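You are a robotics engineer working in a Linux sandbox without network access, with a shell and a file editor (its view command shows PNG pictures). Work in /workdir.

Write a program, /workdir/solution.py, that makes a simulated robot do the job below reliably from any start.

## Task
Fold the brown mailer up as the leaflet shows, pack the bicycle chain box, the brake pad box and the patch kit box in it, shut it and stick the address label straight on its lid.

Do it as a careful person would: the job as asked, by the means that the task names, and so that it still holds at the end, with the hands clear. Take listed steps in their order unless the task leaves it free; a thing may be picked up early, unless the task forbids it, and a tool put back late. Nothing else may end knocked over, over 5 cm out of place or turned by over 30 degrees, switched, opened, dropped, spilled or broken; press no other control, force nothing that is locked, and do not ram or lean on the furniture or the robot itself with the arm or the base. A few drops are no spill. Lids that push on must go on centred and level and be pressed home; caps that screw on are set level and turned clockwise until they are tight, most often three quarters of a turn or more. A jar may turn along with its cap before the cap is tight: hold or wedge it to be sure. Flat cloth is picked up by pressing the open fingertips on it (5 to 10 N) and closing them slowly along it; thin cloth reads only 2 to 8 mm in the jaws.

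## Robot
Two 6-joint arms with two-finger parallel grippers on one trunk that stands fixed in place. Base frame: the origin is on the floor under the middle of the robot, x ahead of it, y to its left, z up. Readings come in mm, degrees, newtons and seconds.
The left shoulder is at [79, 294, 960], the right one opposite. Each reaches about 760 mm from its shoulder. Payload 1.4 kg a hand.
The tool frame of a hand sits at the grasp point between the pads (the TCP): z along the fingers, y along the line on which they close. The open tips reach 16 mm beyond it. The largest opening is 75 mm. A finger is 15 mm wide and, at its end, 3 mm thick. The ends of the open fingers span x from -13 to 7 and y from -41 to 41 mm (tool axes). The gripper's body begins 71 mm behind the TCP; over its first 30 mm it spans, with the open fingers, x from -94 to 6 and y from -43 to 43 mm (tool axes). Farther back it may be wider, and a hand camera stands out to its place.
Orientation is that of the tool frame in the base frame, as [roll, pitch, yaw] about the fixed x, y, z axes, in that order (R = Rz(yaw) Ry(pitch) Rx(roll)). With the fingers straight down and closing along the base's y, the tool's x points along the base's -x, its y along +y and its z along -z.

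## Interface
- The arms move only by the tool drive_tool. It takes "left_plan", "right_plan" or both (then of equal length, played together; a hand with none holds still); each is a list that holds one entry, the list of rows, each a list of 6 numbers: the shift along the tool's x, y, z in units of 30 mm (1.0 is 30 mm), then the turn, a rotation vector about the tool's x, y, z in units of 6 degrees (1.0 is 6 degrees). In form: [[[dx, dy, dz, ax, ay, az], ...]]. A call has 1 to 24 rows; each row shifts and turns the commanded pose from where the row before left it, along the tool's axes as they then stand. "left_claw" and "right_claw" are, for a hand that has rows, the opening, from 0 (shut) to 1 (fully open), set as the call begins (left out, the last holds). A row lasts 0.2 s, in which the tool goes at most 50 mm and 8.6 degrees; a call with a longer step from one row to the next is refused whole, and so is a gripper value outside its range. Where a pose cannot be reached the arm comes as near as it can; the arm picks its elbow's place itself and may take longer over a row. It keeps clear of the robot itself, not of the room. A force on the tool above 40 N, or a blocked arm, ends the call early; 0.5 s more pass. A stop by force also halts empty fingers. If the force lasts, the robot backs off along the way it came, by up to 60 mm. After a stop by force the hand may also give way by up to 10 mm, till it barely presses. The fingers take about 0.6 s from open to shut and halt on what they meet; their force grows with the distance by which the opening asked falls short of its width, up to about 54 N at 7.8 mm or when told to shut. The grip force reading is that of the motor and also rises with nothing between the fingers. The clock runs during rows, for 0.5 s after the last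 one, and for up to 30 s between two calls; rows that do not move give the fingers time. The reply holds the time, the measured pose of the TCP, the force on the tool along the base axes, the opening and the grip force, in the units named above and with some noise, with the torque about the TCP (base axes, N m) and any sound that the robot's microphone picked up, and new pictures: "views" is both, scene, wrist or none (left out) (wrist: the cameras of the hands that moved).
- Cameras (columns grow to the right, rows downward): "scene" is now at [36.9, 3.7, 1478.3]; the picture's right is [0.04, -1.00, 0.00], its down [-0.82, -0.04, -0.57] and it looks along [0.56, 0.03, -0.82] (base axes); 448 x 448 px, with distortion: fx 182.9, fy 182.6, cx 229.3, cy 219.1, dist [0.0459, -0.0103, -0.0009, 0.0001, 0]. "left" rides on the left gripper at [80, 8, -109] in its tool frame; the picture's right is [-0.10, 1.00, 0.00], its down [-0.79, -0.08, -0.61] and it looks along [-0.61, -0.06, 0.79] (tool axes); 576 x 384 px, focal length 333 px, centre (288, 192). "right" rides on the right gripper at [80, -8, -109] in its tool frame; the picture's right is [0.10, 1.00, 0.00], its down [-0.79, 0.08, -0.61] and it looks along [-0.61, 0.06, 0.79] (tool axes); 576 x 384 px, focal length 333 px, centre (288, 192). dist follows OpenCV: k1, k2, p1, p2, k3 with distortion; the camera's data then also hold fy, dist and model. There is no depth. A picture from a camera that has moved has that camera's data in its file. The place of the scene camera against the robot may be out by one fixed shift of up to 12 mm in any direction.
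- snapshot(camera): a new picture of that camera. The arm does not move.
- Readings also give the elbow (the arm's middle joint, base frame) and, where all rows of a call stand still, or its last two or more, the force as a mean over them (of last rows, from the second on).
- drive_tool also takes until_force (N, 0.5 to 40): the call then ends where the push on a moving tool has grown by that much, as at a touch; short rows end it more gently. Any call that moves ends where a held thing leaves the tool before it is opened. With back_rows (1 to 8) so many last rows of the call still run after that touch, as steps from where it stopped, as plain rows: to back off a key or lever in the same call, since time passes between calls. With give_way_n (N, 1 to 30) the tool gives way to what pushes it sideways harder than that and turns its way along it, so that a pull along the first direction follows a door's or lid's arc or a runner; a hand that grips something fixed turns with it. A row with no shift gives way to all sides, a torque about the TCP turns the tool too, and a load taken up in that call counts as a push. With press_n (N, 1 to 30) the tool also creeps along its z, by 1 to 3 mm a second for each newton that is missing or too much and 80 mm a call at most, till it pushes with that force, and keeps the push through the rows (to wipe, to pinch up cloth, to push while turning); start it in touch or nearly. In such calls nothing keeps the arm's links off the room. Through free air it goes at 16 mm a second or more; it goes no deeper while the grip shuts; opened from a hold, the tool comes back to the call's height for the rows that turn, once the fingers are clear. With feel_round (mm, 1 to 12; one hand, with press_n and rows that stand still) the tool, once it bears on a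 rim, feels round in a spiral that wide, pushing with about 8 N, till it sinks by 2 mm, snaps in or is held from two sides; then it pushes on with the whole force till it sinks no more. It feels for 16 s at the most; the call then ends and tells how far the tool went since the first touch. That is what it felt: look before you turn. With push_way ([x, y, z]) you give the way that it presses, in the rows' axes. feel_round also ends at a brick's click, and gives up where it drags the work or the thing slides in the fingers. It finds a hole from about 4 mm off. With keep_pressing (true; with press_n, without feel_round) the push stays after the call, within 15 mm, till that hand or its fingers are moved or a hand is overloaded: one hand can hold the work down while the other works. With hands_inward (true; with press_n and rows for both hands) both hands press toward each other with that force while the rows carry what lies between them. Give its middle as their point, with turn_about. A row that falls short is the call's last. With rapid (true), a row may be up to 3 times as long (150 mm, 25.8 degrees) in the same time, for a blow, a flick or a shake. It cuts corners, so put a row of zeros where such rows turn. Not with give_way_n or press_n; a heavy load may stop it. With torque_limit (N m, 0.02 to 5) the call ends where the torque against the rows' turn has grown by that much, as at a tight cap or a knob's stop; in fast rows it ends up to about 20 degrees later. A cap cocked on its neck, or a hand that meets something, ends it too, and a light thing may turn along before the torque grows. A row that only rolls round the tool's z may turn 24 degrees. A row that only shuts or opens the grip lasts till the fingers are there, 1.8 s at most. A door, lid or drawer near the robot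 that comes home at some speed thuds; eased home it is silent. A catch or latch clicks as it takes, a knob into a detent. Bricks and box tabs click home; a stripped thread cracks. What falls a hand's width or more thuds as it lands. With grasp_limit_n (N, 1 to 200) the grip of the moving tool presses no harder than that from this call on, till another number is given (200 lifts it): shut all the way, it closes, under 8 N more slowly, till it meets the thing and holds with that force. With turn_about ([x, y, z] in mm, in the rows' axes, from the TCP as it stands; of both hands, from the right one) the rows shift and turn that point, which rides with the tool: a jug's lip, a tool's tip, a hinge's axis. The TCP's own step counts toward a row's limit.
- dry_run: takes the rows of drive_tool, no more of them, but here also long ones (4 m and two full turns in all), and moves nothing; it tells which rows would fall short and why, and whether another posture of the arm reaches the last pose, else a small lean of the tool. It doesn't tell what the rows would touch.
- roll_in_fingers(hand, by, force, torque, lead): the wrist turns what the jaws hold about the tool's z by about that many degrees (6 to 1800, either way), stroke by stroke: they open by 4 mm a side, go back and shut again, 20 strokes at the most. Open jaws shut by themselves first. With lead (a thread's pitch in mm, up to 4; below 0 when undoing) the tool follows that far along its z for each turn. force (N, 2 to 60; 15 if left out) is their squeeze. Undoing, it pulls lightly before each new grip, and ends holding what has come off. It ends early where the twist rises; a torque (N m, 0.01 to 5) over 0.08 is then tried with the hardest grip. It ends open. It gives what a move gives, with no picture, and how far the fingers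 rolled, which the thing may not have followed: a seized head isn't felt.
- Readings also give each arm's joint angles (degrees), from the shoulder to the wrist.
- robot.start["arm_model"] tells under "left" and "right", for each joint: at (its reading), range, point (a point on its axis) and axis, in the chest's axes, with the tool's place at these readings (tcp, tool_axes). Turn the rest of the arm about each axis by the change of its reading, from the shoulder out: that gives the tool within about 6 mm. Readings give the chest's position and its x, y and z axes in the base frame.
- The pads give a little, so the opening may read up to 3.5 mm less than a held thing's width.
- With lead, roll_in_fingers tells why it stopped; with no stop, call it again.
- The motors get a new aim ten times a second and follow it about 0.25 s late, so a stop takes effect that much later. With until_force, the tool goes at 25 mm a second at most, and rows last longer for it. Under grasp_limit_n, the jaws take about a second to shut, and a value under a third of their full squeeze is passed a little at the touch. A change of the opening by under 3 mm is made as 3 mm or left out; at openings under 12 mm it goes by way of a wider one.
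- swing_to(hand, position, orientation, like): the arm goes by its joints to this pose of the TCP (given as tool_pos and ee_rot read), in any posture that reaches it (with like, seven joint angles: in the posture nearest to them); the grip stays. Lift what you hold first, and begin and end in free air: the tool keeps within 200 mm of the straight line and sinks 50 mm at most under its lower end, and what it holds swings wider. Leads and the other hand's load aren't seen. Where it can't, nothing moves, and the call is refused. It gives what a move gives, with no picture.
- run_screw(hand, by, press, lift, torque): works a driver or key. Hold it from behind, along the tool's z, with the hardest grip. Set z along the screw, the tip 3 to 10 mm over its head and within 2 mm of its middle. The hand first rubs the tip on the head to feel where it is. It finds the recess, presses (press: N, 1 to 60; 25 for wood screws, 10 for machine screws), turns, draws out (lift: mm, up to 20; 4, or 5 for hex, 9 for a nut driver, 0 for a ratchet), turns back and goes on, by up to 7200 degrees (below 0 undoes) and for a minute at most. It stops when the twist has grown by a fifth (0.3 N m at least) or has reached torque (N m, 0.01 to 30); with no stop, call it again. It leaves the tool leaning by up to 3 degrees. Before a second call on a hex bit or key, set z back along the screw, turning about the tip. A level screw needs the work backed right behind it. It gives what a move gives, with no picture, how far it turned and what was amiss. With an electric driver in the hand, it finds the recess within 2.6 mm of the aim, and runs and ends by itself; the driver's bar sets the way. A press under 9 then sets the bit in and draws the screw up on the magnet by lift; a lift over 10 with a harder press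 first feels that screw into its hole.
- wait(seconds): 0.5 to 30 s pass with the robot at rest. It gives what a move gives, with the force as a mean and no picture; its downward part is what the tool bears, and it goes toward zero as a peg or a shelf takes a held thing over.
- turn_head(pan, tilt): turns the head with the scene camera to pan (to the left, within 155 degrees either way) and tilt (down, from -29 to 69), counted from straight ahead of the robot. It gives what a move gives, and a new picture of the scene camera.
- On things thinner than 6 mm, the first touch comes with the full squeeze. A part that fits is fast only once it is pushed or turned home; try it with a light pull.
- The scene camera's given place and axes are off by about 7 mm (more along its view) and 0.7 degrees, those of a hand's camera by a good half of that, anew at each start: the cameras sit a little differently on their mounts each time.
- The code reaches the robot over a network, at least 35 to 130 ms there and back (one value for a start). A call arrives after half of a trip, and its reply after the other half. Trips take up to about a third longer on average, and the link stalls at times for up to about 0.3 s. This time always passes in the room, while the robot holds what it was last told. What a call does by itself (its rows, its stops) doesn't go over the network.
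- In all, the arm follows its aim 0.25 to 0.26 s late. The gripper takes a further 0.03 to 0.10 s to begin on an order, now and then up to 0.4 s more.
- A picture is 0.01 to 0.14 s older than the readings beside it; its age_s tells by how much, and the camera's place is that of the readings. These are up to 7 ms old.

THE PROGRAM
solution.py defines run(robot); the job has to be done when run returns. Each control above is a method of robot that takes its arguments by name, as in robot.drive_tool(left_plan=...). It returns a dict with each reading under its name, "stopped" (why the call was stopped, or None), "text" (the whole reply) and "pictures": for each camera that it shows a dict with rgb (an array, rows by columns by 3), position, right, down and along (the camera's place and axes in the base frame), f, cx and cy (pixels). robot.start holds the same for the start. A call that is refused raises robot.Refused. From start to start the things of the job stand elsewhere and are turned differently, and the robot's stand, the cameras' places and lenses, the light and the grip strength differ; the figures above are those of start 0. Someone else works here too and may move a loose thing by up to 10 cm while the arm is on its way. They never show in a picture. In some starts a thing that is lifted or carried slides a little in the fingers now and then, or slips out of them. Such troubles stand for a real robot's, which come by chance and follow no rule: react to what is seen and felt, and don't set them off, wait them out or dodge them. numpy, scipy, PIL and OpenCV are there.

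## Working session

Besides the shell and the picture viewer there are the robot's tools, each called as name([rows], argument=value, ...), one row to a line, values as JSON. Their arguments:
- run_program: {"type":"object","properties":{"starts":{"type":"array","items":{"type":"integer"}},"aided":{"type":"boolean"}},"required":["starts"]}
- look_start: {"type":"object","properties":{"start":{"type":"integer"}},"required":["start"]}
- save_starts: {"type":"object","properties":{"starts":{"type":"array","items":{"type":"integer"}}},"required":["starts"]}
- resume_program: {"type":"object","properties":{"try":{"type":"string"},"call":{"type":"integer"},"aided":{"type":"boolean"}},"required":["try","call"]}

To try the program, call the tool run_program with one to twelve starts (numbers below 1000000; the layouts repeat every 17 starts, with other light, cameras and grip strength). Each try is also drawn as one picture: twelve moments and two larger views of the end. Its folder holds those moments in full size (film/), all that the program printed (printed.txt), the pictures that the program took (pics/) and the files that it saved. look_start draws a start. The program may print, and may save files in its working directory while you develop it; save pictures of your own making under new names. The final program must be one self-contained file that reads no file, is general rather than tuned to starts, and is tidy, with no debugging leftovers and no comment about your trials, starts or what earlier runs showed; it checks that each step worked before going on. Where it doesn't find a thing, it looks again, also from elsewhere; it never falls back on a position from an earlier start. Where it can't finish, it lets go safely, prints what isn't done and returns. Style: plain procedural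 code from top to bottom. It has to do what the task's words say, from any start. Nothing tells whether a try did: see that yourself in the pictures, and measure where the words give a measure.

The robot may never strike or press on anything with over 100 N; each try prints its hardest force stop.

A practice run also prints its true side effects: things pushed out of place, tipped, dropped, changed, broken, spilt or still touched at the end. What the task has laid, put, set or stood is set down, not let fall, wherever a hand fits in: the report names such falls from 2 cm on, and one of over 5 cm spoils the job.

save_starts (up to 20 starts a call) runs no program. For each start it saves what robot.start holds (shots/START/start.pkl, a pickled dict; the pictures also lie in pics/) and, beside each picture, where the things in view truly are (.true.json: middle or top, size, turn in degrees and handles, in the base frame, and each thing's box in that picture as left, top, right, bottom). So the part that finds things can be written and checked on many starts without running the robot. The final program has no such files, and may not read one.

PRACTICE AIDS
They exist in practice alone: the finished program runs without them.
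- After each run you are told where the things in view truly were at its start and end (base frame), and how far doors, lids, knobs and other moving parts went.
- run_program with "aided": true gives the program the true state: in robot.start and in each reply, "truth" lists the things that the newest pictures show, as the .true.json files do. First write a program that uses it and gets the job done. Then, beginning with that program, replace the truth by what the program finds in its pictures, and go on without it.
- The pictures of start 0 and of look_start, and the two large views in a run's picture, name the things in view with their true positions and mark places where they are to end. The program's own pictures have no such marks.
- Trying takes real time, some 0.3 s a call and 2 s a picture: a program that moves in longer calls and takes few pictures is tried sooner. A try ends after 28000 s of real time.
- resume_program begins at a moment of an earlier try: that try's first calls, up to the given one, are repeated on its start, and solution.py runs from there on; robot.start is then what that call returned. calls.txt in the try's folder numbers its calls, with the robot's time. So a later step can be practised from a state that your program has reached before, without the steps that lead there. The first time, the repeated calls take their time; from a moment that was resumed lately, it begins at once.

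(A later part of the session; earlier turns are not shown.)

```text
truly, at the start (base frame, mm): brown mailer middle [482.0, -6.0, 751.0], turned -100.0 degrees; bicycle chain box middle [457.0, 357.0, 760.0], turned -156.0 degrees; brown mailer inside top [486.0, -6.0, 753.0], turned -100.0 degrees; brake pad box middle [651.0, 264.0, 759.0], turned 140.0 degrees; patch kit box middle [435.0, -379.0, 760.0], turned -4.0 degrees; address label middle [579.0, -228.0, 826.0], turned -112.0 degrees; brown mailer right front ear middle [389.0, -97.0, 751.0], turned to -0.0 degrees (shut 90.0, open 0.0); brown mailer right wall top middle [456.0, -150.0, 751.0], turned to -0.0 degrees (shut 90.0, open 0.0); brown mailer right inner wall middle [450.0, -180.0, 751.0], turned to -0.0 degrees (shut 90.0, open 0.0); brown mailer left front ear middle [427.0, 112.0, 751.0], turned to -0.0 degrees (shut 90.0, open 0.0); brown mailer right outer wall middle [461.0, -120.0, 751.0], turned to -0.0 degrees (shut 90.0, open 0.0); brown mailer front wall middle [407.0, 8.0, 751.0], turned to 0.0 degrees (shut 90.0, open 0.0); brown mailer left outer wall middle [503.0, 108.0, 751.0], turned to -0.0 degrees (shut 90.0, open 0.0); brown mailer left wall top middle [508.0, 139.0, 751.0], turned to -0.0 degrees (shut 90.0, open 0.0); brown mailer right back ear middle [537.0, -124.0, 751.0], turned to 0.0 degrees (shut 90.0, open 0.0); brown mailer left inner wall middle [514.0, 168.0, 751.0], turned to -0.0 degrees (shut 90.0, open 0.0)
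truly, at the end (base frame, mm): address label middle [404.0, 46.0, 806.0], turned -97.0 degrees; brown mailer left wall top middle [418.0, 149.0, 806.0], turned to 94.0 degrees (shut 90.0, open 0.0); brown mailer left outer wall middle [419.0, 152.0, 779.0], turned to 89.5 degrees (shut 90.0, open 0.0); brown mailer left inner wall middle [418.0, 145.0, 779.0], turned to 85.2 degrees (shut 90.0, open 0.0); brown mailer front wall middle [357.0, 72.0, 779.0], turned to 89.1 degrees (shut 90.0, open 0.0); brown mailer tuck flap middle [360.0, 71.0, 778.0], turned to 88.0 degrees (shut 90.0, open 0.0); brown mailer lid middle [406.0, 64.0, 804.0], turned to 91.5 degrees (shut 90.0, open 0.0); brown mailer right wall top middle [394.0, -20.0, 807.0], turned to 85.5 degrees (shut 90.0, open 0.0); brown mailer right outer wall middle [393.0, -23.0, 779.0], turned to 89.5 degrees (shut 90.0, open 0.0); brown mailer right inner wall middle [394.0, -16.0, 780.0], turned to 93.8 degrees (shut 90.0, open 0.0); brown mailer back wall middle [454.0, 57.0, 779.0], turned to 91.3 degrees (shut 90.0, open 0.0); label feeder middle [628.0, -258.0, 787.0], turned -102.0 degrees
truly, parts that move: brown mailer right front ear turns from 90 (shut) to 0 (open) degrees: -0 at the start, -28.1 to 138.3 on the way, 89.4 at the end; brown mailer right wall top turns from 90 (shut) to 0 (open) degrees: -0 at the start, -0 to 99.2 on the way, 85.5 at the end; brown mailer right inner wall turns from 90 (shut) to 0 (open) degrees: -0 at the start, -0.1 to 105.4 on the way, 93.8 at the end; brown mailer left front ear turns from 90 (shut) to 0 (open) degrees: -0 at the start, -28.1 to 136.1 on the way, 89.4 at the end; brown mailer right outer wall turns from 90 (shut) to 0 (open) degrees: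 -0 at the start, -0 to 90.8 on the way, 89.5 at the end; brown mailer front wall turns from 90 (shut) to 0 (open) degrees: 0 at the start, -0.1 to 148.7 on the way, 89.1 at the end; brown mailer left outer wall turns from 90 (shut) to 0 (open) degrees: -0 at the start, -0 to 90.4 on the way, 89.5 at the end; brown mailer left wall top turns from 90 (shut) to 0 (open) degrees: -0 at the start, -0.7 to 99.5 on the way, 94 at the end
Trouble while moving the bicycle chain box aside: the bicycle chain box is not between the fingers
Trouble while laying the label on: the label is not in the hand
Trouble while laying the label on: the label is not in the hand
The mailer is packed, shut and labelled.

start 720: the program ran to its end; ended at 2864 s after 1658 calls; force stops 0; side effects: none; picture: runs/106_start720/film.png
truly, at the start (base frame, mm): brown mailer middle [541.0, 146.0, 751.0], turned 138.0 degrees; bicycle chain box middle [530.0, 422.0, 760.0], turned -112.0 degrees; brown mailer inside top [538.0, 143.0, 753.0], turned 138.0 degrees; brake pad box middle [626.0, 315.0, 759.0], turned -103.0 degrees; patch kit box middle [444.0, -169.0, 760.0], turned -140.0 degrees; address label middle [648.0, -226.0, 826.0], turned -87.0 degrees; brown mailer right lid wing middle [367.0, 97.0, 751.0], turned to 0.0 degrees (shut 90.0, open 0.0); brown mailer right back ear middle [412.0, 160.0, 751.0], turned to 0.0 degrees (shut 90.0, open 0.0); brown mailer right inner wall middle [409.0, 263.0, 751.0], turned to -0.0 degrees (shut 90.0, open 0.0); brown mailer right wall top middle [431.0, 243.0, 751.0], turned to -0.0 degrees (shut 90.0, open 0.0); brown mailer right outer wall middle [454.0, 223.0, 751.0], turned to -0.0 degrees (shut 90.0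, open 0.0); brown mailer lid middle [440.0, 33.0, 751.0], turned to -0.0 degrees (shut 90.0, open 0.0); brown mailer back wall middle [490.0, 89.0, 751.0], turned to -0.0 degrees (shut 90.0, open 0.0); brown mailer tuck flap middle [393.0, -20.0, 751.0], turned to -0.0 degrees (shut 90.0, open 0.0); brown mailer right front ear middle [511.0, 272.0, 751.0], turned to -0.0 degrees (shut 90.0, open 0.0); brown mailer front wall middle [591.0, 203.0, 751.0], turned to 0.0 degrees (shut 90.0, open 0.0)
truly, at the end (base frame, mm): brown mailer middle [405.0, 57.0, 751.0], turned -85.0 degrees; bicycle chain box middle [421.0, 53.0, 763.0], turned 98.0 degrees; brown mailer inside top [409.0, 57.0, 753.0], turned -85.0 degrees; brake pad box middle [412.0, 90.0, 782.0], turned -175.0 degrees; patch kit box middle [417.0, -7.0, 772.0], turned -177.0 degrees; address label middle [648.0, -226.0, 826.0], turned -87.0 degrees; brown mailer left wall top middle [397.0, 142.0, 806.0], turned to 94.3 degrees (shut 90.0, open 0.0); brown mailer left lid wing middle [431.0, 134.0, 855.0], turned to 98.8 degrees (shut 90.0, open 0.0); brown mailer left outer wall middle [397.0, 145.0, 779.0], turned to 89.5 degrees (shut 90.0, open 0.0); brown mailer left inner wall middle [397.0, 138.0, 779.0], turned to 85.0 degrees (shut 90.0, open 0.0); brown mailer tuck flap middle [442.0, 60.0, 915.0], turned to 56.7 degrees (shut 90.0, open 0.0); brown mailer front wall middle [356.0, 53.0, 779.0], turned to 90.4 degrees (shut 90.0, open 0.0); brown mailer lid middle [457.0, 62.0, 854.0], turned to -3.4 degrees (shut 90.0, open 0.0); brown mailer right wall top middle [413.0, -28.0, 807.0], turned to 84.2 degrees (shut 90.0, open 0.0); brown mailer back wall middle [454.0, 62.0, 779.0],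 turned to 89.4 degrees (shut 90.0, open 0.0); brown mailer right lid wing middle [445.0, -15.0, 855.0], turned to 95.1 degrees (shut 90.0, open 0.0)
truly, parts that move: brown mailer right lid wing turns from 90 (shut) to 0 (open) degrees: 0 at the start, 0 to 165.3 on the way, 95.1 at the end; brown mailer right back ear turns from 90 (shut) to 0 (open) degrees: 0 at the start, -3.8 to 143.7 on the way, 89.4 at the end; brown mailer right inner wall turns from 90 (shut) to 0 (open) degrees: -0 at the start, -0 to 107.5 on the way, 95 at the end; brown mailer right wall top turns from 90 (shut) to 0 (open) degrees: -0 at the start, -0 to 93.2 on the way, 84.2 at the end; brown mailer right outer wall turns from 90 (shut) to 0 (open) degrees: -0 at the start, -0.2 to 90.7 on the way, 89.5 at the end; brown mailer lid turns from 90 (shut) to 0 (open) degrees: -0 at the start, -23.6 to 57.9 on the way, -3.4 at the end; brown mailer back wall turns from 90 (shut) to 0 (open) degrees: -0 at the start, -0 to 142.2 on the way, 89.4 at the end; brown mailer tuck flap turns from 90 (shut) to 0 (open) degrees: -0 at the start, -0 to 117.1 on the way, 56.7 at the end
Trouble while raising the front and back walls: the arm was stopped: stopped in row 24 (right hand): the arm was blocked (hand on something outside); the commanded pose is now the measured one
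Trouble while shutting the lid: the arm was stopped: stopped in row 2 (right hand): the arm was blocked; the commanded pose is now the measured one
Stopping: shutting the lid did not succeed
Not done: the lid is not shut; the label is not stuck on

start 721: the program ran to its end; ended at 93 s after 63 calls; force stops 0; side effects: none; picture: runs/106_start721/film.png
truly, at the start (base frame, mm): brown mailer middle [444.0, -48.0, 751.0], turned -53.0 degrees; bicycle chain box middle [360.0, 280.0, 760.0], turned -56.0 degrees; brown mailer inside top [447.0, -46.0, 753.0], turned -53.0 degrees; brake pad box middle [469.0, 208.0, 759.0], turned -97.0 degrees; patch kit box middle [326.0, -269.0, 760.0], turned -115.0 degrees; address label middle [441.0, -313.0, 826.0], turned -92.0 degrees; brown mailer front wall middle [383.0, -94.0, 751.0], turned to 0.0 degrees (shut 90.0, open 0.0); brown mailer right front ear middle [447.0, -178.0, 751.0], turned to -0.0 degrees (shut 90.0, open 0.0); brown mailer left inner wall middle [338.0, 93.0, 751.0], turned to -0.0 degrees (shut 90.0, open 0.0); brown mailer left wall top middle [356.0, 69.0, 751.0], turned to -0.0 degrees (shut 90.0, open 0.0); brown mailer left outer wall middle [375.0, 45.0, 751.0], turned to -0.0 degrees (shut 90.0, open 0.0); label feeder middle [494.0, -315.0, 787.0], turned -92.0 degrees; brown mailer right outer wall middle [513.0, -141.0, 751.0], turned to -0.0 degrees (shut 90.0, open 0.0); brown mailer left front ear middle [320.0, -8.0, 751.0], turned to -0.0 degrees (shut 90.0, open 0.0); brown mailer left back ear middle [441.0, 82.0, 751.0], turned to 0.0 degrees (shut 90.0, open 0.0); brown mailer right wall top middle [532.0, -166.0, 751.0], turned to -0.0 degrees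 (shut 90.0, open 0.0)
truly, at the end (base frame, mm): brown mailer middle [444.0, -48.0, 751.0], turned -53.0 degrees; bicycle chain box middle [360.0, 280.0, 760.0], turned -56.0 degrees; brown mailer inside top [447.0, -46.0, 753.0], turned -53.0 degrees; brake pad box middle [469.0, 208.0, 759.0], turned -97.0 degrees; patch kit box middle [326.0, -269.0, 760.0], turned -115.0 degrees; address label middle [441.0, -313.0, 826.0], turned -92.0 degrees; brown mailer left inner wall middle [338.0, 93.0, 751.0], turned to -0.0 degrees (shut 90.0, open 0.0); label feeder middle [494.0, -315.0, 787.0], turned -92.0 degrees; brown mailer right front ear middle [447.0, -178.0, 751.0], turned to -0.0 degrees (shut 90.0, open 0.0); brown mailer front wall middle [383.0, -94.0, 751.0], turned to 0.0 degrees (shut 90.0, open 0.0); brown mailer left wall top middle [356.0, 69.0, 751.0], turned to -0.0 degrees (shut 90.0, open 0.0); brown mailer left outer wall middle [375.0, 45.0, 751.0], turned to -0.0 degrees (shut 90.0, open 0.0); brown mailer left back ear middle [441.0, 82.0, 751.0], turned to 0.0 degrees (shut 90.0, open 0.0); brown mailer left front ear middle [320.0, -8.0, 751.0], turned to -0.0 degrees (shut 90.0, open 0.0); brown mailer right outer wall middle [513.0, -141.0, 751.0], turned to -0.0 degrees (shut 90.0, open 0.0); brown mailer left lid wing middle [508.0, 120.0, 751.0], turned to 0.0 degrees (shut 90.0, open 0.0)
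truly, parts that move: brown mailer front wall turns from 90 (shut) to 0 (open) degrees: 0 at the start, 0 to 0 on the way, 0 at the end; brown mailer right front ear turns from 90 (shut) to 0 (open) degrees: -0 at the start, -0 to -0 on the way, -0 at the end; brown mailer left inner wall turns from 90 (shut) to 0 (open) degrees: -0 at the start, -0 to -0 on the way, -0 at the end; brown mailer left wall top turns from 90 (shut) to 0 (open) degrees: -0 at the start, -0 to -0 on the way, -0 at the end; brown mailer left outer wall turns from 90 (shut) to 0 (open) degrees: -0 at the start, -0 to -0 on the way, -0 at the end; brown mailer right outer wall turns from 90 (shut) to 0 (open) degrees: -0 at the start, -0 to -0 on the way, -0 at the end; brown mailer left front ear turns from 90 (shut) to 0 (open) degrees: -0 at the start, -0 to -0 on the way, -0 at the end; brown mailer left back ear turns from 90 (shut) to 0 (open) degrees: 0 at the start, 0 to 0 on the way, 0 at the end
Stopping: the label could not be measured
Not done: the mailer is not folded up; the bicycle chain box is not packed; the brake pad box is not packed; the patch kit box is not packed; the lid is not shut; the label is not stuck on

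start 722: the program ran to its end; ended at 2442 s after 1394 calls; force stops 1, the hardest at 40 N; side effects: none; picture: runs/106_start722/film.png
truly, at the start (base frame, mm): brown mailer middle [466.0, 161.0, 751.0], turned -124.0 degrees; bicycle chain box middle [405.0, 350.0, 760.0], turned 107.0 degrees; brown mailer inside top [469.0, 158.0, 753.0], turned -124.0 degrees; brake pad box middle [566.0, 394.0, 759.0], turned 160.0 degrees; patch kit box middle [435.0, -244.0, 760.0], turned 12.0 degrees; address label middle [553.0, -142.0, 826.0], turned -93.0 degrees; brown mailer right inner wall middle [367.0, 14.0, 751.0], turned to -0.0 degrees (shut 90.0, open 0.0); brown mailer right wall top middle [384.0, 39.0, 751.0], turned to -0.0 degrees (shut 90.0, open 0.0); brown mailer right outer wall middle [401.0, 65.0, 751.0], turned to -0.0 degrees (shut 90.0, open 0.0); brown mailer right front ear middle [344.0, 115.0, 751.0], turned to -0.0 degrees (shut 90.0, open 0.0); paint shaker start button middle [433.0, 670.0, 910.0], slid to -0.0 (shut 0.0, open 3.0); brown mailer right back ear middle [469.0, 31.0, 751.0], turned to 0.0 degrees (shut 90.0, open 0.0); brown mailer right lid wing middle [537.0, -5.0, 751.0], turned to 0.0 degrees (shut 90.0, open 0.0); brown mailer front wall middle [403.0, 203.0, 751.0], turned to 0.0 degrees (shut 90.0, open 0.0); shaker hood middle [511.0, 740.0, 1065.0], turned to -0.0 degrees (shut 0.0, open 100.0); brown mailer back wall middle [529.0, 118.0, 751.0], turned to -0.0 degrees (shut 90.0, open 0.0)
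truly, at the end (base frame, mm): address label middle [411.0, 52.0, 806.0], turned -87.0 degrees; brown mailer left wall top middle [406.0, 161.0, 806.0], turned to 94.3 degrees (shut 90.0, open 0.0); brown mailer left outer wall middle [406.0, 164.0, 779.0], turned to 89.5 degrees (shut 90.0, open 0.0); brown mailer left inner wall middle [406.0, 157.0, 779.0], turned to 85.1 degrees (shut 90.0, open 0.0); brown mailer front wall middle [359.0, 74.0, 779.0], turned to 89.1 degrees (shut 90.0, open 0.0); brown mailer tuck flap middle [362.0, 74.0, 778.0], turned to 88.0 degrees (shut 90.0, open 0.0); brown mailer lid middle [409.0, 76.0, 804.0], turned to 91.5 degrees (shut 90.0, open 0.0); brown mailer back wall middle [457.0, 77.0, 779.0], turned to 91.3 degrees (shut 90.0, open 0.0); brown mailer right wall top middle [411.0, -10.0, 807.0], turned to 87.1 degrees (shut 90.0, open 0.0); brown mailer right outer wall middle [411.0, -13.0, 779.0], turned to 89.5 degrees (shut 90.0, open 0.0); brown mailer right inner wall middle [411.0, -6.0, 780.0], turned to 92.1 degrees (shut 90.0, open 0.0)
truly, parts that move: brown mailer right inner wall turns from 90 (shut) to 0 (open) degrees: -0 at the start, -0 to 109 on the way, 92.1 at the end; brown mailer right wall top turns from 90 (shut) to 0 (open) degrees: -0 at the start, -0 to 99 on the way, 87.1 at the end; brown mailer right outer wall turns from 90 (shut) to 0 (open) degrees: -0 at the start, -0 to 90.5 on the way, 89.5 at the end; brown mailer right front ear turns from 90 (shut) to 0 (open) degrees: -0 at the start, -28.4 to 140 on the way, 89.4 at the end; paint shaker start button slides from 0 (shut) to 3 (open) mm: -0 at the start, -0 to -0 on the way, -0 at the end; brown mailer right back ear turns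 from 90 (shut) to 0 (open) degrees: 0 at the start, -4.9 to 145.9 on the way, 89.4 at the end; brown mailer right lid wing turns from 90 (shut) to 0 (open) degrees: 0 at the start, 0 to 164.6 on the way, 95.5 at the end; brown mailer front wall turns from 90 (shut) to 0 (open) degrees: 0 at the start, -0.6 to 148.8 on the way, 89.1 at the end
Trouble while moving the bicycle chain box aside: the bicycle chain box is not where it was seen
Trouble while folding the left side wall: the arm was stopped: stopped in row 5 (left hand): the force on the tool passed its limit at 40 N (the readings are from after the stop); the commanded pose is now the measured one
Trouble while laying the label on: the label is not in the hand
Trouble while laying the label on: the label is not in the hand
Trouble while laying the label on: the label is not in the hand
Trouble while laying the label on: the label is not in the hand
The mailer is packed, shut and labelled.

start 723: the program ran to its end; ended at 1937 s after 1092 calls; force stops 0; side effects: none; picture: runs/106_start723/film.png
truly, at the start (base frame, mm): brown mailer middle [490.0, 159.0, 751.0], turned -114.0 degrees; bicycle chain box middle [536.0, 423.0, 760.0], turned 92.0 degrees; brown mailer inside top [494.0, 157.0, 753.0], turned -114.0 degrees; brake pad box middle [377.0, 361.0, 759.0], turned -174.0 degrees; patch kit box middle [438.0, -170.0, 760.0], turned -178.0 degrees; address label middle [536.0, -156.0, 826.0], turned -124.0 degrees; brown mailer front wall middle [421.0, 190.0, 751.0], turned to 0.0 degrees (shut 90.0, open 0.0); brown mailer right inner wall middle [418.0, -3.0, 751.0], turned to -0.0 degrees (shut 90.0, open 0.0); brown mailer right front ear middle [378.0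, 93.0, 751.0], turned to -0.0 degrees (shut 90.0, open 0.0); brown mailer left front ear middle [465.0, 286.0, 751.0], turned to -0.0 degrees (shut 90.0, open 0.0); brown mailer right wall top middle [430.0, 25.0, 751.0], turned to -0.0 degrees (shut 90.0, open 0.0); brown mailer right outer wall middle [443.0, 53.0, 751.0], turned to -0.0 degrees (shut 90.0, open 0.0); brown mailer left outer wall middle [538.0, 264.0, 751.0], turned to -0.0 degrees (shut 90.0, open 0.0); brown mailer left wall top middle [550.0, 293.0, 751.0], turned to -0.0 degrees (shut 90.0, open 0.0); brown mailer right back ear middle [515.0, 31.0, 751.0], turned to 0.0 degrees (shut 90.0, open 0.0); brown mailer left inner wall middle [563.0, 320.0, 751.0], turned to -0.0 degrees (shut 90.0, open 0.0)
truly, at the end (base frame, mm): address label middle [402.0, 69.0, 806.0], turned -92.0 degrees; brown mailer left wall top middle [403.0, 174.0, 806.0], turned to 94.2 degrees (shut 90.0, open 0.0); brown mailer left outer wall middle [403.0, 178.0, 779.0], turned to 89.5 degrees (shut 90.0, open 0.0); brown mailer left inner wall middle [403.0, 171.0, 779.0], turned to 85.1 degrees (shut 90.0, open 0.0); brown mailer front wall middle [350.0, 91.0, 779.0], turned to 89.1 degrees (shut 90.0, open 0.0); brown mailer tuck flap middle [353.0, 91.0, 778.0], turned to 88.0 degrees (shut 90.0, open 0.0); brown mailer lid middle [400.0, 89.0, 804.0], turned to 91.5 degrees (shut 90.0, open 0.0); brown mailer back wall middle [448.0, 88.0, 779.0], turned to 91.3 degrees (shut 90.0, open 0.0); brown mailer right wall top middle [396.0, 4.0, 807.0], turned to 85.2 degrees (shut 90.0, open 0.0); brown mailer right inner wall middle [397.0, 8.0, 780.0], turned to 94.0 degrees (shut 90.0, open 0.0); brown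 mailer right outer wall middle [396.0, 1.0, 779.0], turned to 89.5 degrees (shut 90.0, open 0.0); label feeder middle [572.0, -184.0, 787.0], turned -121.0 degrees
truly, parts that move: brown mailer front wall turns from 90 (shut) to 0 (open) degrees: 0 at the start, -3.5 to 146.4 on the way, 89.1 at the end; brown mailer right inner wall turns from 90 (shut) to 0 (open) degrees: -0 at the start, -0.1 to 109.3 on the way, 94 at the end; brown mailer right front ear turns from 90 (shut) to 0 (open) degrees: -0 at the start, -22.7 to 139.1 on the way, 89.4 at the end; brown mailer left front ear turns from 90 (shut) to 0 (open) degrees: -0 at the start, -22.7 to 139.9 on the way, 89.4 at the end; brown mailer right wall top turns from 90 (shut) to 0 (open) degrees: -0 at the start, -0 to 99.2 on the way, 85.2 at the end; brown mailer right outer wall turns from 90 (shut) to 0 (open) degrees: -0 at the start, -0 to 90.6 on the way, 89.5 at the end; brown mailer left outer wall turns from 90 (shut) to 0 (open) degrees: -0 at the start, -0.1 to 90.5 on the way, 89.5 at the end; brown mailer left wall top turns from 90 (shut) to 0 (open) degrees: -0 at the start, -0 to 99 on the way, 94.2 at the end
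The mailer is packed, shut and labelled.

start 724: the program ran to its end; ended at 1727 s after 1038 calls; force stops 0; side effects: none; picture: runs/106_start724/film.png
truly, at the start (base frame, mm): brown mailer middle [461.0, 36.0, 751.0], turned -112.0 degrees; bicycle chain box middle [598.0, 227.0, 760.0], turned -74.0 degrees; brown mailer inside top [465.0, 34.0, 753.0], turned -112.0 degrees; brake pad box middle [435.0, 343.0, 759.0], turned 155.0 degrees; patch kit box middle [403.0, -285.0, 760.0], turned 75.0 degrees; address label middle [525.0, -355.0, 826.0], turned -92.0 degrees; brown mailer right front ear middle [352.0, -34.0, 751.0], turned to -0.0 degrees (shut 90.0, open 0.0); brown mailer right inner wall middle [395.0, -128.0, 751.0], turned to -0.0 degrees (shut 90.0, open 0.0); brown mailer right wall top middle [406.0, -100.0, 751.0], turned to -0.0 degrees (shut 90.0, open 0.0); shaker hood middle [511.0, 640.0, 1065.0], turned to -0.0 degrees (shut 0.0, open 100.0); brown mailer right outer wall middle [418.0, -71.0, 751.0], turned to -0.0 degrees (shut 90.0, open 0.0); shaker carriage middle [540.0, 640.0, 971.0], slid to 0.0 (shut -12.0, open 12.0); brown mailer front wall middle [391.0, 65.0, 751.0], turned to 0.0 degrees (shut 90.0, open 0.0); brown mailer right back ear middle [491.0, -91.0, 751.0], turned to 0.0 degrees (shut 90.0, open 0.0); brown mailer back wall middle [532.0, 7.0, 751.0], turned to -0.0 degrees (shut 90.0, open 0.0); brown mailer right lid wing middle [565.0, -111.0, 751.0], turned to 0.0 degrees (shut 90.0, open 0.0)
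truly, at the end (base frame, mm): address label middle [414.0, 44.0, 806.0], turned -97.0 degrees; brown mailer left wall top middle [424.0, 150.0, 806.0], turned to 93.3 degrees (shut 90.0, open 0.0); brown mailer left outer wall middle [424.0, 153.0, 779.0], turned to 89.5 degrees (shut 90.0, open 0.0); brown mailer left inner wall middle [423.0, 146.0, 779.0], turned to 85.9 degrees (shut 90.0, open 0.0); brown mailer front wall middle [366.0, 70.0, 779.0], turned to 89.1 degrees (shut 90.0, open 0.0); brown mailer tuck flap middle [369.0, 70.0, 778.0], turned to 88.0 degrees (shut 90.0, open 0.0); brown mailer lid middle [415.0, 65.0, 804.0], turned to 91.5 degrees (shut 90.0, open 0.0); brown mailer right wall top middle [406.0, -20.0, 807.0], turned to 85.4 degrees (shut 90.0, open 0.0); brown mailer right outer wall middle [406.0, -23.0, 779.0], turned to 89.5 degrees (shut 90.0, open 0.0); brown mailer right inner wall middle [406.0, -16.0, 780.0], turned to 93.8 degrees (shut 90.0, open 0.0); brown mailer back wall middle [463.0, 60.0, 779.0], turned to 91.3 degrees (shut 90.0, open 0.0); label feeder middle [578.0, -358.0, 787.0], turned -90.0 degrees
truly, parts that move: brown mailer right front ear turns from 90 (shut) to 0 (open) degrees: -0 at the start, -24.6 to 137.4 on the way, 89.4 at the end; brown mailer right inner wall turns from 90 (shut) to 0 (open) degrees: -0 at the start, -0.1 to 108.5 on the way, 93.8 at the end; brown mailer right wall top turns from 90 (shut) to 0 (open) degrees: -0 at the start, -0 to 99 on the way, 85.4 at the end; shaker hood turns from 0 (shut) to 100 (open) degrees: -0 at the start, -0 to -0 on the way, -0 at the end; brown mailer right outer wall turns from 90 (shut) to 0 (open) degrees: -0 at the start, -0 to 91.2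 on the way, 89.5 at the end; shaker carriage slides from -12 (shut) to 12 (open) mm: 0 at the start, 0 to 0 on the way, 0 at the end; brown mailer front wall turns from 90 (shut) to 0 (open) degrees: 0 at the start, 0 to 147 on the way, 89.1 at the end; brown mailer right back ear turns from 90 (shut) to 0 (open) degrees: 0 at the start, -3.6 to 146.5 on the way, 89.4 at the end
The mailer is packed, shut and labelled.

start 725: the program ran to its end; ended at 1770 s after 1073 calls; force stops 0; side effects: none; picture: runs/106_start725/film.png
truly, at the start (base frame, mm): brown mailer middle [390.0, 61.0, 751.0], turned -80.0 degrees; bicycle chain box middle [605.0, 243.0, 760.0], turned 168.0 degrees; brown mailer inside top [394.0, 62.0, 753.0], turned -80.0 degrees; brake pad box middle [434.0, 372.0, 759.0], turned 129.0 degrees; patch kit box middle [333.0, -180.0, 760.0], turned 99.0 degrees; address label middle [600.0, -177.0, 826.0], turned -57.0 degrees; brown mailer left front ear middle [298.0, 153.0, 751.0], turned to -0.0 degrees (shut 90.0, open 0.0); brown mailer left wall top middle [364.0, 206.0, 751.0], turned to -0.0 degrees (shut 90.0, open 0.0); brown mailer left inner wall middle [359.0, 235.0, 751.0], turned to -0.0 degrees (shut 90.0, open 0.0); brown mailer left outer wall middle [370.0, 176.0, 751.0], turned to -0.0 degrees (shut 90.0, open 0.0); brown mailer front wall middle [315.0, 48.0, 751.0], turned to 0.0 degrees (shut 90.0, open 0.0); brown mailer left back ear middle [445.0, 179.0, 751.0], turned to 0.0 degrees (shut 90.0, open 0.0); brown mailer back wall middle [466.0, 75.0, 751.0], turned to -0.0 degrees (shut 90.0, open 0.0); brown mailer left lid wing middle [522.0, 184.0, 751.0], turned to 0.0 degrees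 (shut 90.0, open 0.0); brown mailer right front ear middle [335.0, -56.0, 751.0], turned to -0.0 degrees (shut 90.0, open 0.0); brown mailer right outer wall middle [411.0, -53.0, 751.0], turned to -0.0 degrees (shut 90.0, open 0.0)
truly, at the end (base frame, mm): address label middle [413.0, 28.0, 806.0], turned -89.0 degrees; brown mailer left wall top middle [408.0, 134.0, 806.0], turned to 93.9 degrees (shut 90.0, open 0.0); brown mailer left outer wall middle [408.0, 137.0, 779.0], turned to 89.5 degrees (shut 90.0, open 0.0); brown mailer left inner wall middle [408.0, 130.0, 779.0], turned to 85.3 degrees (shut 90.0, open 0.0); brown mailer front wall middle [361.0, 48.0, 779.0], turned to 89.1 degrees (shut 90.0, open 0.0); brown mailer tuck flap middle [364.0, 48.0, 778.0], turned to 88.0 degrees (shut 90.0, open 0.0); brown mailer lid middle [410.0, 48.0, 804.0], turned to 91.5 degrees (shut 90.0, open 0.0); brown mailer right wall top middle [412.0, -37.0, 807.0], turned to 85.2 degrees (shut 90.0, open 0.0); brown mailer right outer wall middle [412.0, -40.0, 779.0], turned to 89.5 degrees (shut 90.0, open 0.0); brown mailer right inner wall middle [412.0, -33.0, 780.0], turned to 94.0 degrees (shut 90.0, open 0.0); brown mailer back wall middle [458.0, 49.0, 779.0], turned to 91.3 degrees (shut 90.0, open 0.0)
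truly, parts that move: brown mailer left front ear turns from 90 (shut) to 0 (open) degrees: -0 at the start, -29 to 137.5 on the way, 89.4 at the end; brown mailer left wall top turns from 90 (shut) to 0 (open) degrees: -0 at the start, -2.6 to 99.4 on the way, 93.9 at the end; brown mailer left inner wall turns from 90 (shut) to 0 (open) degrees: -0 at the start, -0 to 109.5 on the way, 85.3 at the end; brown mailer left outer wall turns from 90 (shut) to 0 (open) degrees: -0 at the start, -0 to 90.5 on the way, 89.5 at the end; brown mailer front wall turns from 90 (shut) to 0 (open) degrees: 0 at the start, -5.2 to 148.9 on the way, 89.1 at the end; brown mailer left back ear turns from 90 (shut) to 0 (open) degrees: 0 at the start, -18.2 to 142.7 on the way, 89.4 at the end; brown mailer back wall turns from 90 (shut) to 0 (open) degrees: -0 at the start, -0 to 143.4 on the way, 91.3 at the end; brown mailer left lid wing turns from 90 (shut) to 0 (open) degrees: 0 at the start, -5.1 to 165.1 on the way, 92.4 at the end
Trouble while laying the label on: the label is not in the hand
The mailer is packed, shut and labelled.

start 726: the program ran to its end; ended at 1537 s after 901 calls; force stops 0; side effects: none; picture: runs/106_start726/film.png
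truly, at the start (base frame, mm): brown mailer middle [404.0, 88.0, 751.0], turned -74.0 degrees; bicycle chain box middle [394.0, 456.0, 760.0], turned -21.0 degrees; brown mailer inside top [408.0, 89.0, 753.0], turned -74.0 degrees; brake pad box middle [646.0, 288.0, 759.0], turned -110.0 degrees; patch kit box middle [405.0, -228.0, 760.0], turned 27.0 degrees; address label middle [615.0, -127.0, 826.0], turned -114.0 degrees; brown mailer right front ear middle [361.0, -35.0, 751.0], turned to -0.0 degrees (shut 90.0, open 0.0); brown mailer left front ear middle [302.0, 169.0, 751.0], turned to -0.0 degrees (shut 90.0, open 0.0); brown mailer front wall middle [331.0, 67.0, 751.0], turned to 0.0 degrees (shut 90.0, open 0.0); brown mailer left outer wall middle [372.0, 199.0, 751.0], turned to -0.0 degrees (shut 90.0, open 0.0); brown mailer left wall top middle [363.0, 229.0, 751.0], turned to -0.0 degrees (shut 90.0, open 0.0); brown mailer left inner wall middle [355.0, 258.0, 751.0], turned to -0.0 degrees (shut 90.0, open 0.0); brown mailer right outer wall middle [436.0, -24.0, 751.0], turned to -0.0 degrees (shut 90.0, open 0.0); brown mailer right wall top middle [445.0, -53.0, 751.0], turned to -0.0 degrees (shut 90.0, open 0.0); brown mailer right inner wall middle [453.0, -82.0, 751.0], turned to -0.0 degrees (shut 90.0, open 0.0); brown mailer left back ear middle [447.0, 211.0, 751.0], turned to 0.0 degrees (shut 90.0, open 0.0)
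truly, at the end (base frame, mm): address label middle [394.0, 48.0, 806.0], turned -89.0 degrees; brown mailer left wall top middle [389.0, 152.0, 806.0], turned to 94.1 degrees (shut 90.0, open 0.0); brown mailer left outer wall middle [389.0, 155.0, 779.0], turned to 89.5 degrees (shut 90.0, open 0.0); brown mailer left inner wall middle [389.0, 148.0, 779.0], turned to 85.2 degrees (shut 90.0, open 0.0); brown mailer front wall middle [341.0, 66.0, 779.0], turned to 89.1 degrees (shut 90.0, open 0.0); brown mailer tuck flap middle [344.0, 66.0, 778.0], turned to 88.0 degrees (shut 90.0, open 0.0); brown mailer lid middle [391.0, 67.0, 804.0], turned to 91.5 degrees (shut 90.0, open 0.0); brown mailer right wall top middle [392.0, -19.0, 807.0], turned to 85.5 degrees (shut 90.0, open 0.0); brown mailer right outer wall middle [392.0, -22.0, 779.0], turned to 89.5 degrees (shut 90.0, open 0.0); brown mailer back wall middle [439.0, 67.0, 779.0], turned to 91.3 degrees (shut 90.0, open 0.0); brown mailer right inner wall middle [392.0, -15.0, 780.0], turned to 93.7 degrees (shut 90.0, open 0.0)
truly, parts that move: brown mailer right front ear turns from 90 (shut) to 0 (open) degrees: -0 at the start, -30.7 to 139.1 on the way, 89.4 at the end; brown mailer left front ear turns from 90 (shut) to 0 (open) degrees: -0 at the start, -30.7 to 138 on the way, 89.4 at the end; brown mailer front wall turns from 90 (shut) to 0 (open) degrees: 0 at the start, -0.2 to 149.3 on the way, 89.1 at the end; brown mailer left outer wall turns from 90 (shut) to 0 (open) degrees: -0 at the start, -0 to 90.4 on the way, 89.5 at the end; brown mailer left wall top turns from 90 (shut) to 0 (open) degrees: -0 at the start, -0 to 99.1 on the way, 94.1 at the end; brown mailer left inner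 wall turns from 90 (shut) to 0 (open) degrees: -0 at the start, -0 to 99.3 on the way, 85.2 at the end; brown mailer right outer wall turns from 90 (shut) to 0 (open) degrees: -0 at the start, -0 to 91 on the way, 89.5 at the end; brown mailer right wall top turns from 90 (shut) to 0 (open) degrees: -0 at the start, -0 to 99 on the way, 85.5 at the end
The mailer is packed, shut and labelled.

start 730: the program ran to its end; ended at 1879 s after 1062 calls; force stops 0; side effects: none; picture: runs/106_start730/film.png
truly, at the start (base frame, mm): brown mailer middle [437.0, 65.0, 751.0], turned -80.0 degrees; bicycle chain box middle [420.0, 349.0, 760.0], turned 0.0 degrees; brown mailer inside top [441.0, 66.0, 753.0], turned -80.0 degrees; brake pad box middle [551.0, 368.0, 759.0], turned -85.0 degrees; patch kit box middle [367.0, -165.0, 760.0], turned -62.0 degrees; address label middle [537.0, -157.0, 826.0], turned -111.0 degrees; brown mailer left front ear middle [345.0, 157.0, 751.0], turned to -0.0 degrees (shut 90.0, open 0.0); brown mailer left wall top middle [412.0, 210.0, 751.0], turned to -0.0 degrees (shut 90.0, open 0.0); brown mailer left outer wall middle [418.0, 179.0, 751.0], turned to -0.0 degrees (shut 90.0, open 0.0); brown mailer left inner wall middle [407.0, 239.0, 751.0], turned to -0.0 degrees (shut 90.0, open 0.0); brown mailer front wall middle [362.0, 52.0, 751.0], turned to 0.0 degrees (shut 90.0, open 0.0); brown mailer left back ear middle [493.0, 182.0, 751.0], turned to 0.0 degrees (shut 90.0, open 0.0); brown mailer back wall middle [512.0, 78.0, 751.0], turned to -0.0 degrees (shut 90.0, open 0.0); brown mailer left lid wing middle [570.0, 186.0, 751.0], turned to 0.0 degrees (shut 90.0, open 0.0); brown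 mailer right front ear middle [380.0, -52.0, 751.0], turned to -0.0 degrees (shut 90.0, open 0.0); brown mailer lid middle [586.0, 90.0, 751.0], turned to -0.0 degrees (shut 90.0, open 0.0)
truly, at the end (base frame, mm): address label middle [417.0, 43.0, 806.0], turned -99.0 degrees; brown mailer left wall top middle [428.0, 148.0, 806.0], turned to 93.9 degrees (shut 90.0, open 0.0); brown mailer left outer wall middle [428.0, 152.0, 779.0], turned to 89.5 degrees (shut 90.0, open 0.0); brown mailer left inner wall middle [427.0, 145.0, 779.0], turned to 85.3 degrees (shut 90.0, open 0.0); brown mailer front wall middle [367.0, 71.0, 779.0], turned to 89.1 degrees (shut 90.0, open 0.0); brown mailer tuck flap middle [370.0, 70.0, 778.0], turned to 88.0 degrees (shut 90.0, open 0.0); brown mailer lid middle [417.0, 64.0, 804.0], turned to 91.5 degrees (shut 90.0, open 0.0); brown mailer right wall top middle [405.0, -21.0, 807.0], turned to 87.3 degrees (shut 90.0, open 0.0); brown mailer right outer wall middle [405.0, -24.0, 779.0], turned to 89.5 degrees (shut 90.0, open 0.0); brown mailer right inner wall middle [405.0, -17.0, 780.0], turned to 91.9 degrees (shut 90.0, open 0.0); brown mailer back wall middle [464.0, 58.0, 779.0], turned to 91.3 degrees (shut 90.0, open 0.0); label feeder middle [572.0, -173.0, 787.0], turned -110.0 degrees
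truly, parts that move: brown mailer left front ear turns from 90 (shut) to 0 (open) degrees: -0 at the start, -29.2 to 137.7 on the way, 89.4 at the end; brown mailer left wall top turns from 90 (shut) to 0 (open) degrees: -0 at the start, -0 to 110 on the way, 93.9 at the end; brown mailer left outer wall turns from 90 (shut) to 0 (open) degrees: -0 at the start, -0.2 to 90.4 on the way, 89.5 at the end; brown mailer left inner wall turns from 90 (shut) to 0 (open) degrees: -0 at the start, -0 to 103.3 on the way, 85.3 at the end; brown mailer front wall turns from 90 (shut) to 0 (open) degrees: 0 at the start, -0.4 to 149 on the way, 89.1 at the end; brown mailer left back ear turns from 90 (shut) to 0 (open) degrees: 0 at the start, -18.6 to 143.6 on the way, 89.4 at the end; brown mailer back wall turns from 90 (shut) to 0 (open) degrees: -0 at the start, -0 to 143.4 on the way, 91.3 at the end; brown mailer left lid wing turns from 90 (shut) to 0 (open) degrees: 0 at the start, -5 to 163.3 on the way, 91.8 at the end
The mailer is packed, shut and labelled.
```

```bash
cd /workdir; cut -c1-170 runs/106_start721/out.txt; for r in 716 718 722 725 717 714 723 724 726 730; do echo == $r; grep -h -E "look at label|@@rock|@pinched|^[0-9]+ label " runs/106_start$r/out.txt | sed -E 's/@@rock r //' | awk '{ if ($2 ~ /^\[/) {printf "%s ", $(NF-3)"/"$(NF-2)"/"$(NF-1)} else {print ""; printf "%s :: ", $0} }' | cut -c1-260 | grep -v '^$' | head -14; echo; done
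```

```text
4 found [433.8 -38.5 -53.5] [ 244. -494. 456.] 0.97 
49 table [ 262. -518. 432.] 
49 errors 15 [-0.2 0.2 0.5 -0.9 -0.9 -0.7] [-0. 0.3 -0.2 -0.3 0.3 -1.1] 
52 look at label [ 441.2 -316.8 87.5] 0.70 
54 look at label [ 440.4 -317. 87.9] 0.56 
58 look at label [ 440.7 -316.6 87.5] 0.69 
60 look at label [ 440.8 -314.9 87.8] 0.56 
62 look at label [ 440.6 -316.2 87.6] 0.62 
62 GAVE UP the label could not be measured 
END calls 63 sim 92.5 real 129 cpu 10
== 716
55 look at label [ 588.4 -323.2 99.7] 0.88  :: 
876 look at label [ 587.7 -324.1 99.6] 0.93  :: 
885 @pinched r [373. 176. 79.] [ 0. 8. -4.] w0  :: w0/10/3.4 w1/-10/2.1 w2/14/3.4 w2/-14/1.7 w2/18/3.1 w2/-18/1.3 w3/21/3.1 w3/-21/3.1 w3/24/3.9 w4/-24/4.1 w0/26/36.5 w0/0/56.9 
909 label 0.42 [ 7.4 22.3 4. ] -7.2  :: 
912 label 0.51 [23.8 18.3 -0. ] -3.2  :: 
915 label 0.37 [-2. 23. 8.7] -10.0  :: 
933 look at label [ 588.7 -324.3 99.8] 0.93  :: 
943 @pinched r [373. 181. 78.] [1. 0. 0.] w0  :: w2/10/2.9 w3/-10/1.9 w3/14/3.3 w3/-14/1.6 w4/18/3.4 w0/-18/18.7 w0/21/41.1 w0/0/58.6 
962 label 0.91 [6.1 4.3 5.1] 30.3  :: 
969 label 0.93 [-0.4 -2.3 0.6] 31.7  :: 
986 label 0.85 [-1. -1.4 -0.7] 0.00  :: 
1015 label 0.94 [-0.1 -3.1 -0.6] 0.00  :: 

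== 718
54 look at label [ 578.4 -228.7 68.4] 0.78  :: 
828 look at label [ 577.3 -228.4 68.6] 0.81  :: 
837 @pinched r [262. 198. 80.] [-2. 1. -1.] w0  :: w3/10/2.9 w2/-10/1.8 w3/14/3.1 w3/-14/1.9 w3/18/2.6 w1/-18/4.9 w2/21/4.0 w1/-21/7.6 w3/24/4.8 w1/-24/10.1 w4/26/4.3 w1/-26/11.1 w4/26/3.7 w2/-26/10.7 w4/26/3.5 w2/-26/10.4 w4/26/3.2 w0/-26/25.2 w0/0/33.4 
868 label 0.36 [ 5. 22.7 3.8] -5.5  :: 
871 label 0.55 [24.2 20. 0.2] -3.6  :: 
874 label 0.34 [ 1.9 3.4 25.9] 6.9  :: 
891 look at label [ 577. -232.6 70.6] 0.79  :: 
901 @pinched r [266. 198. 79.] [-1. -0. -1.] w0  :: w3/10/2.7 w2/-10/2.0 w3/14/3.5 w3/-14/1.8 w3/18/2.7 w1/-18/6.3 w2/21/5.0 w1/-21/9.1 w3/24/4.9 w1/-24/11.3 w4/26/4.5 w1/-26/12.7 w4/26/4.2 w1/-26/12.4 w4/26/3.7 w1/-26/12.3 w4/26/2.9 w2/-26/11.7 
925 look at label [ 576.1 -237.1 73.1] 0.80  :: 
935 @pinched r [273. 195. 80.] [-0. 0. -1.] w0  :: w3/10/2.8 w3/-10/1.8 w3/14/2.9 w3/-14/1.8 w4/18/3.3 w3/-18/1.4 w3/21/3.9 w1/-21/8.7 w4/24/2.9 w1/-24/9.1 w4/26/3.1 w2/-26/9.2 w4/26/2.5 w0/-26/25.6 w0/0/35.2 
962 label 0.40 [ 4.3 24.4 4.1] -7.0  :: 
965 label 0.54 [23.7 20.2 0.2] -3.3  :: 
968 label 0.33 [ 1.8 6.7 28.4] 2.0  :: 
985 look at label [ 578.1 -243.3 75.3] 0.86  :: 

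== 722
57 look at label [ 557.3 -144.1 87.3] 0.92  :: 
1069 look at label [ 558.7 -143.4 86.9] 0.88  :: 
1079 @pinched r [224. 119. 79.] [-1. 2. -2.] w0  :: w0/10/1.4 w0/-10/1.1 w1/14/1.9 w1/-14/2.6 w2/18/3.0 w1/-18/5.1 w3/21/3.5 w1/-21/7.4 w3/24/4.0 w1/-24/10.0 w4/26/2.7 w1/-26/11.1 w4/26/2.6 w2/-26/9.5 w4/26/2.3 w2/-26/8.9 w4/26/2.0 w0/-26/26.5 w0/0/37.8 
1110 label 0.53 [15.7 19. -0.3] -3.2  :: 
1113 label 0.55 [ 6.8 -10.2 -87.5] -10.0  :: 
1116 label 0.39 [-11.3 20.1 12.5] -12.8  :: 
1134 look at label [ 560.5 -149.8 90.2] 0.91  :: 
1142 @pinched r [229. 123. 79.] [-0. 2. -2.] w0  :: w0/10/1.6 w0/-10/0.77 w1/14/1.8 w1/-14/1.1 w2/18/3.1 w2/-18/3.0 w2/21/4.6 w2/-21/5.2 w3/24/5.4 w2/-24/6.5 w4/26/4.1 w3/-26/6.9 w4/26/2.6 w4/-26/5.0 w4/26/3.3 w4/-26/3.9 w4/26/3.3 w0/-26/27.6 w0/0/39.8 
1171 label 0.56 [16.1 22.4 -0.2] -4.4  :: 
1174 label 0.47 [ 9.8 -7.1 -65.2] -10.8  :: 
1177 label 0.38 [-14.2 22.6 14.3] -13.8  :: 
1195 look at label [ 564.1 -154.6 92.9] 0.90  :: 
1201 @pinched r [236. 125. 79.] [ 1. 2. -1.] w0  :: w1/10/2.1 w1/-10/1.2 w2/14/2.2 w2/-14/1.1 w2/18/2.1 w2/-18/2.4 w3/21/4.3 w2/-21/4.8 w4/24/4.0 w3/-24/5.8 w5/26/2.9 w3/-26/5.4 w4/26/3.1 w3/-26/7.0 w4/26/2.9 w0/-26/28.8 w0/0/41.4 
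1228 label 0.55 [15.8 22. -0.2] -3.3  :: 

== 725
54 look at label [ 598.5 -172.7 124.3] 0.93  :: 
939 look at label [ 598.8 -171.9 124.3] 0.91  :: 
949 @pinched r [242. 166. 78.] [-0. 1. -2.] w0  :: w2/10/2.7 w2/-10/2.2 w3/14/2.9 w3/-14/2.5 w4/18/3.0 w4/-18/1.9 w3/21/2.5 w3/-21/1.5 w2/24/6.3 w3/-24/1.1 w3/26/5.9 w3/-26/3.0 w0/26/37.4 w0/0/59.0 
975 label 0.54 [15.1 21.5 0. ] -4.1  :: 
978 label 0.53 [23.1 19.3 0.2] -3.4  :: 
981 label 0.39 [-15.5 20.8 15.8] -14.9  :: 
999 look at label [ 599.5 -167.4 122.5] 0.91  :: 
1005 @pinched r [237. 168. 77.] [-1. 5. -2.] w0  :: w0/10/1.7 w1/-10/1.6 w1/14/1.9 w0/-14/31.1 w0/0/52.6 
1021 label 0.88 [5. 0.3 3. ] 30.0  :: 
1026 label 0.91 [ 0.5 -0.7 -0.2] 32.8  :: 
1043 label 0.96 [ 0.9 -2.4 -1.4] 0.00  :: 
1072 label 0.98 [ 1.4 -4.9 -1.3] 0.00  :: 

== 717
54 look at label [ 660.6 -162.7 98.7] 0.91  :: 
839 look at label [ 661. -163.5 98.7] 0.85  :: 
849 @pinched r [187. 286. 79.] [ 1. 3. -1.] w0  :: w0/10/1.9 w1/-10/1.5 w1/14/2.1 w2/-14/1.1 w2/18/2.2 w3/-18/1.3 w3/21/3.4 w3/-21/4.9 w4/24/4.4 w4/-24/4.9 w4/26/5.2 w4/-26/4.3 w4/26/4.4 w5/-26/2.9 w5/26/2.9 w5/-26/2.6 w4/26/3.1 w5/-26/2.7 
873 look at label [ 662. -166. 99.8] 0.85  :: 
883 @pinched r [190. 287. 79.] [-2. 3. -2.] w0  :: w0/10/2.2 w1/-10/2.0 w1/14/2.3 w2/-14/1.4 w2/18/2.4 w0/-18/31.1 w0/0/52.7 
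901 label 0.91 [4.1 3.3 5.3] 31.1  :: 
908 label 0.92 [-0.1 -2.1 0.8] 31.5  :: 
925 label 0.90 [-1.2 -4.4 -0.9] 0.00  :: 
953 label 0.98 [-0.6 -4.6 -1.1] 0.00  :: 

== 714
54 look at label [ 523.3 -267.9 75.1] 0.91  :: 
862 look at label [ 523.5 -268.4 75.1] 0.91  :: 
872 @pinched r [334. 98. 77.] [-0. 1. -0.] w1  :: w3/10/2.1 w3/-10/1.2 w3/14/2.7 w3/-14/1.4 w3/18/2.5 w1/-18/5.7 w2/21/5.4 w1/-21/8.5 w0/24/28.4 w0/0/35.9 
893 label 0.95 [ 1. 0.1 -4.5] 28.7  :: 
897 label 0.91 [-0.4 0.1 -1.3] 28.1  :: 
901 label 0.87 [-0.2 -0.2 -0.7] 29.2  :: 
918 label 1.0 [ 1.5 -1.7 0.2] 0.00  :: 
947 label 1.0 [ 2.3 -3.5 -0. ] 0.00  :: 

== 723
53 look at label [ 536.7 -159.8 55.8] 0.91  :: 
907 look at label [ 537.7 -159.9 55.9] 0.86  :: 
917 @pinched r [233. 128. 81.] [ 1. 3. -1.] w0  :: w0/10/2.2 w0/-10/3.1 w1/14/2.9 w0/-14/5.1 w1/18/3.6 w0/-18/7.5 w1/21/4.0 w0/-21/9.3 w2/24/3.5 w1/-24/11.9 w2/26/3.4 w1/-26/13.5 w2/26/3.2 w1/-26/14.5 w3/26/3.7 w1/-26/14.9 w3/26/3.9 w1/-26/15.8 
941 look at label [ 537. -159.7 56.2] 0.89  :: 
951 @pinched r [232. 128. 81.] [ 1. 0. -1.] w1  :: w3/10/2.1 w3/-10/1.5 w3/14/2.2 w3/-14/1.7 w4/18/2.4 w4/-18/2.0 w3/21/2.3 w0/-21/9.3 w1/24/4.4 w1/-24/11.7 w2/26/3.6 w1/-26/13.5 w2/26/3.3 w1/-26/14.7 w2/26/3.1 w1/-26/16.3 w2/26/3.9 w1/-26/17.4 
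975 look at label [ 533.8 -157.1 56.9] 0.88  :: 
985 @pinched r [231. 123. 81.] [ 2. 3. -2.] w0  :: w0/10/2.0 w0/-10/2.7 w0/14/3.2 w0/-14/5.0 w1/18/4.0 w0/-18/6.7 w1/21/4.6 w1/-21/8.1 w2/24/3.5 w1/-24/11.6 w2/26/2.7 w1/-26/13.5 w2/26/3.1 w1/-26/14.8 w3/26/3.1 w1/-26/15.7 w3/26/3.5 w1/-26/16.2 
1009 look at label [ 531.7 -157.5 58. ] 0.88  :: 
1017 @pinched r [228. 125. 80.] [ 1. 0. -1.] w1  :: w2/10/1.6 w2/-10/2.0 w3/14/1.7 w3/-14/2.0 w4/18/1.6 w4/-18/2.8 w3/21/2.1 w2/-21/4.3 w0/24/25.0 w0/0/29.4 
1038 label 0.93 [-1.7 -5.3 -3.5] 30.1  :: 
1045 label 0.90 [-0.7 0.3 -0.3] 28.6  :: 
1062 label 1.0 [ 0.7 -0.7 -0.9] 0.00  :: 
1091 label 1.00 [ 1.4 -2.1 -0.9] 0.00  :: 

== 724
53 look at label [ 511.6 -364.1 88.3] 0.94  :: 
949 look at label [ 436.5 -429.1 90.3] 0.42  :: 
951 look at label [ 511.7 -365.4 88.3] 0.90  :: 
961 @pinched r [416. 135. 77.] [ 0. 1. -0.] w0  :: w3/10/3.0 w3/-10/1.9 w3/14/3.4 w3/-14/1.8 w4/18/3.5 w3/-18/1.1 w3/21/3.5 w0/-21/26.4 w0/0/46.8 
978 label 0.91 [8.9 7. 7.2] 32.1  :: 
985 label 0.93 [0.6 0. 1.3] 33.4  :: 
991 label 0.95 [0.4 0.3 0.1] 33.9  :: 
1008 label 0.90 [-0.5 -2.1 -1.4] 0.00  :: 
1037 label 1.00 [ 0.4 -3.4 -1.6] 0.00  :: 

== 726
54 look at label [ 617.6 -135.8 66. ] 0.90  :: 
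812 look at label [ 617.3 -135.4 65.7] 0.86  :: 
822 @pinched r [198. 199. 79.] [ 1. 0. -1.] w1  :: w2/10/2.0 w3/-10/1.8 w3/14/2.4 w3/-14/1.8 w4/18/3.3 w0/-18/7.2 w1/21/5.3 w0/-21/10.6 w0/24/33.6 w0/0/37.0 
843 label 0.94 [ 2.1 0.1 -1. ] 33.1  :: 
850 label 0.90 [1.7 1.2 1. ] 29.9  :: 
854 label 0.93 [1.3 0.4 0.3] 31.0  :: 
871 label 1.0 [ 0.9 0.8 -1.1] 0.00  :: 
900 label 1.0 [ 0.3 -0.7 -1. ] 0.00  :: 

== 730
53 look at label [ 537.9 -159.5 69.7] 0.88  :: 
925 look at label [ 537.3 -160.3 69.3] 0.86  :: 
933 @pinched r [203. 129. 80.] [ 1. 2. -2.] w0  :: w0/10/1.7 w0/-10/3.1 w0/14/2.3 w0/-14/5.4 w1/18/3.1 w0/-18/7.9 w1/21/3.6 w0/-21/9.9 w2/24/2.5 w0/-24/13.2 w3/26/2.1 w0/-26/14.5 w3/26/2.5 w0/-26/14.6 w4/26/3.0 w1/-26/15.0 w4/26/3.5 w1/-26/15.2 
957 look at label [ 534.9 -161. 71. ] 0.89  :: 
967 @pinched r [204. 128. 79.] [ 2. 0. -1.] w0  :: w0/10/2.1 w0/-10/3.0 w0/14/1.9 w0/-14/5.3 w1/18/2.2 w0/-18/7.1 w1/21/2.5 w0/-21/9.2 w2/24/1.6 w0/-24/13.1 w2/26/1.3 w0/-26/15.2 w0/0/-0.24 w2/26/1.9 w0/-26/15.5 w0/0/-0.71 w2/26/2.3 w0/-26/15.4 w0/26/23.3 w0/0
998 label 0.93 [ -1.3 -3.7 -10.7] 30.1  :: 
1003 label 0.70 [-0.7 -0.3 -2.1] 26.2  :: 
1009 label 0.67 [ 0.9 1.8 -1.1] 25.9  :: 
1016 label 0.68 [ 1.2 1.9 -0. ] 24.6  :: 
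1033 label 1.00 [ 1.6 -2.1 -2.1] 0.00  :: 
1061 label 1.0 [ 1.9 -3.6 -2. ] 0.00  :: 
```

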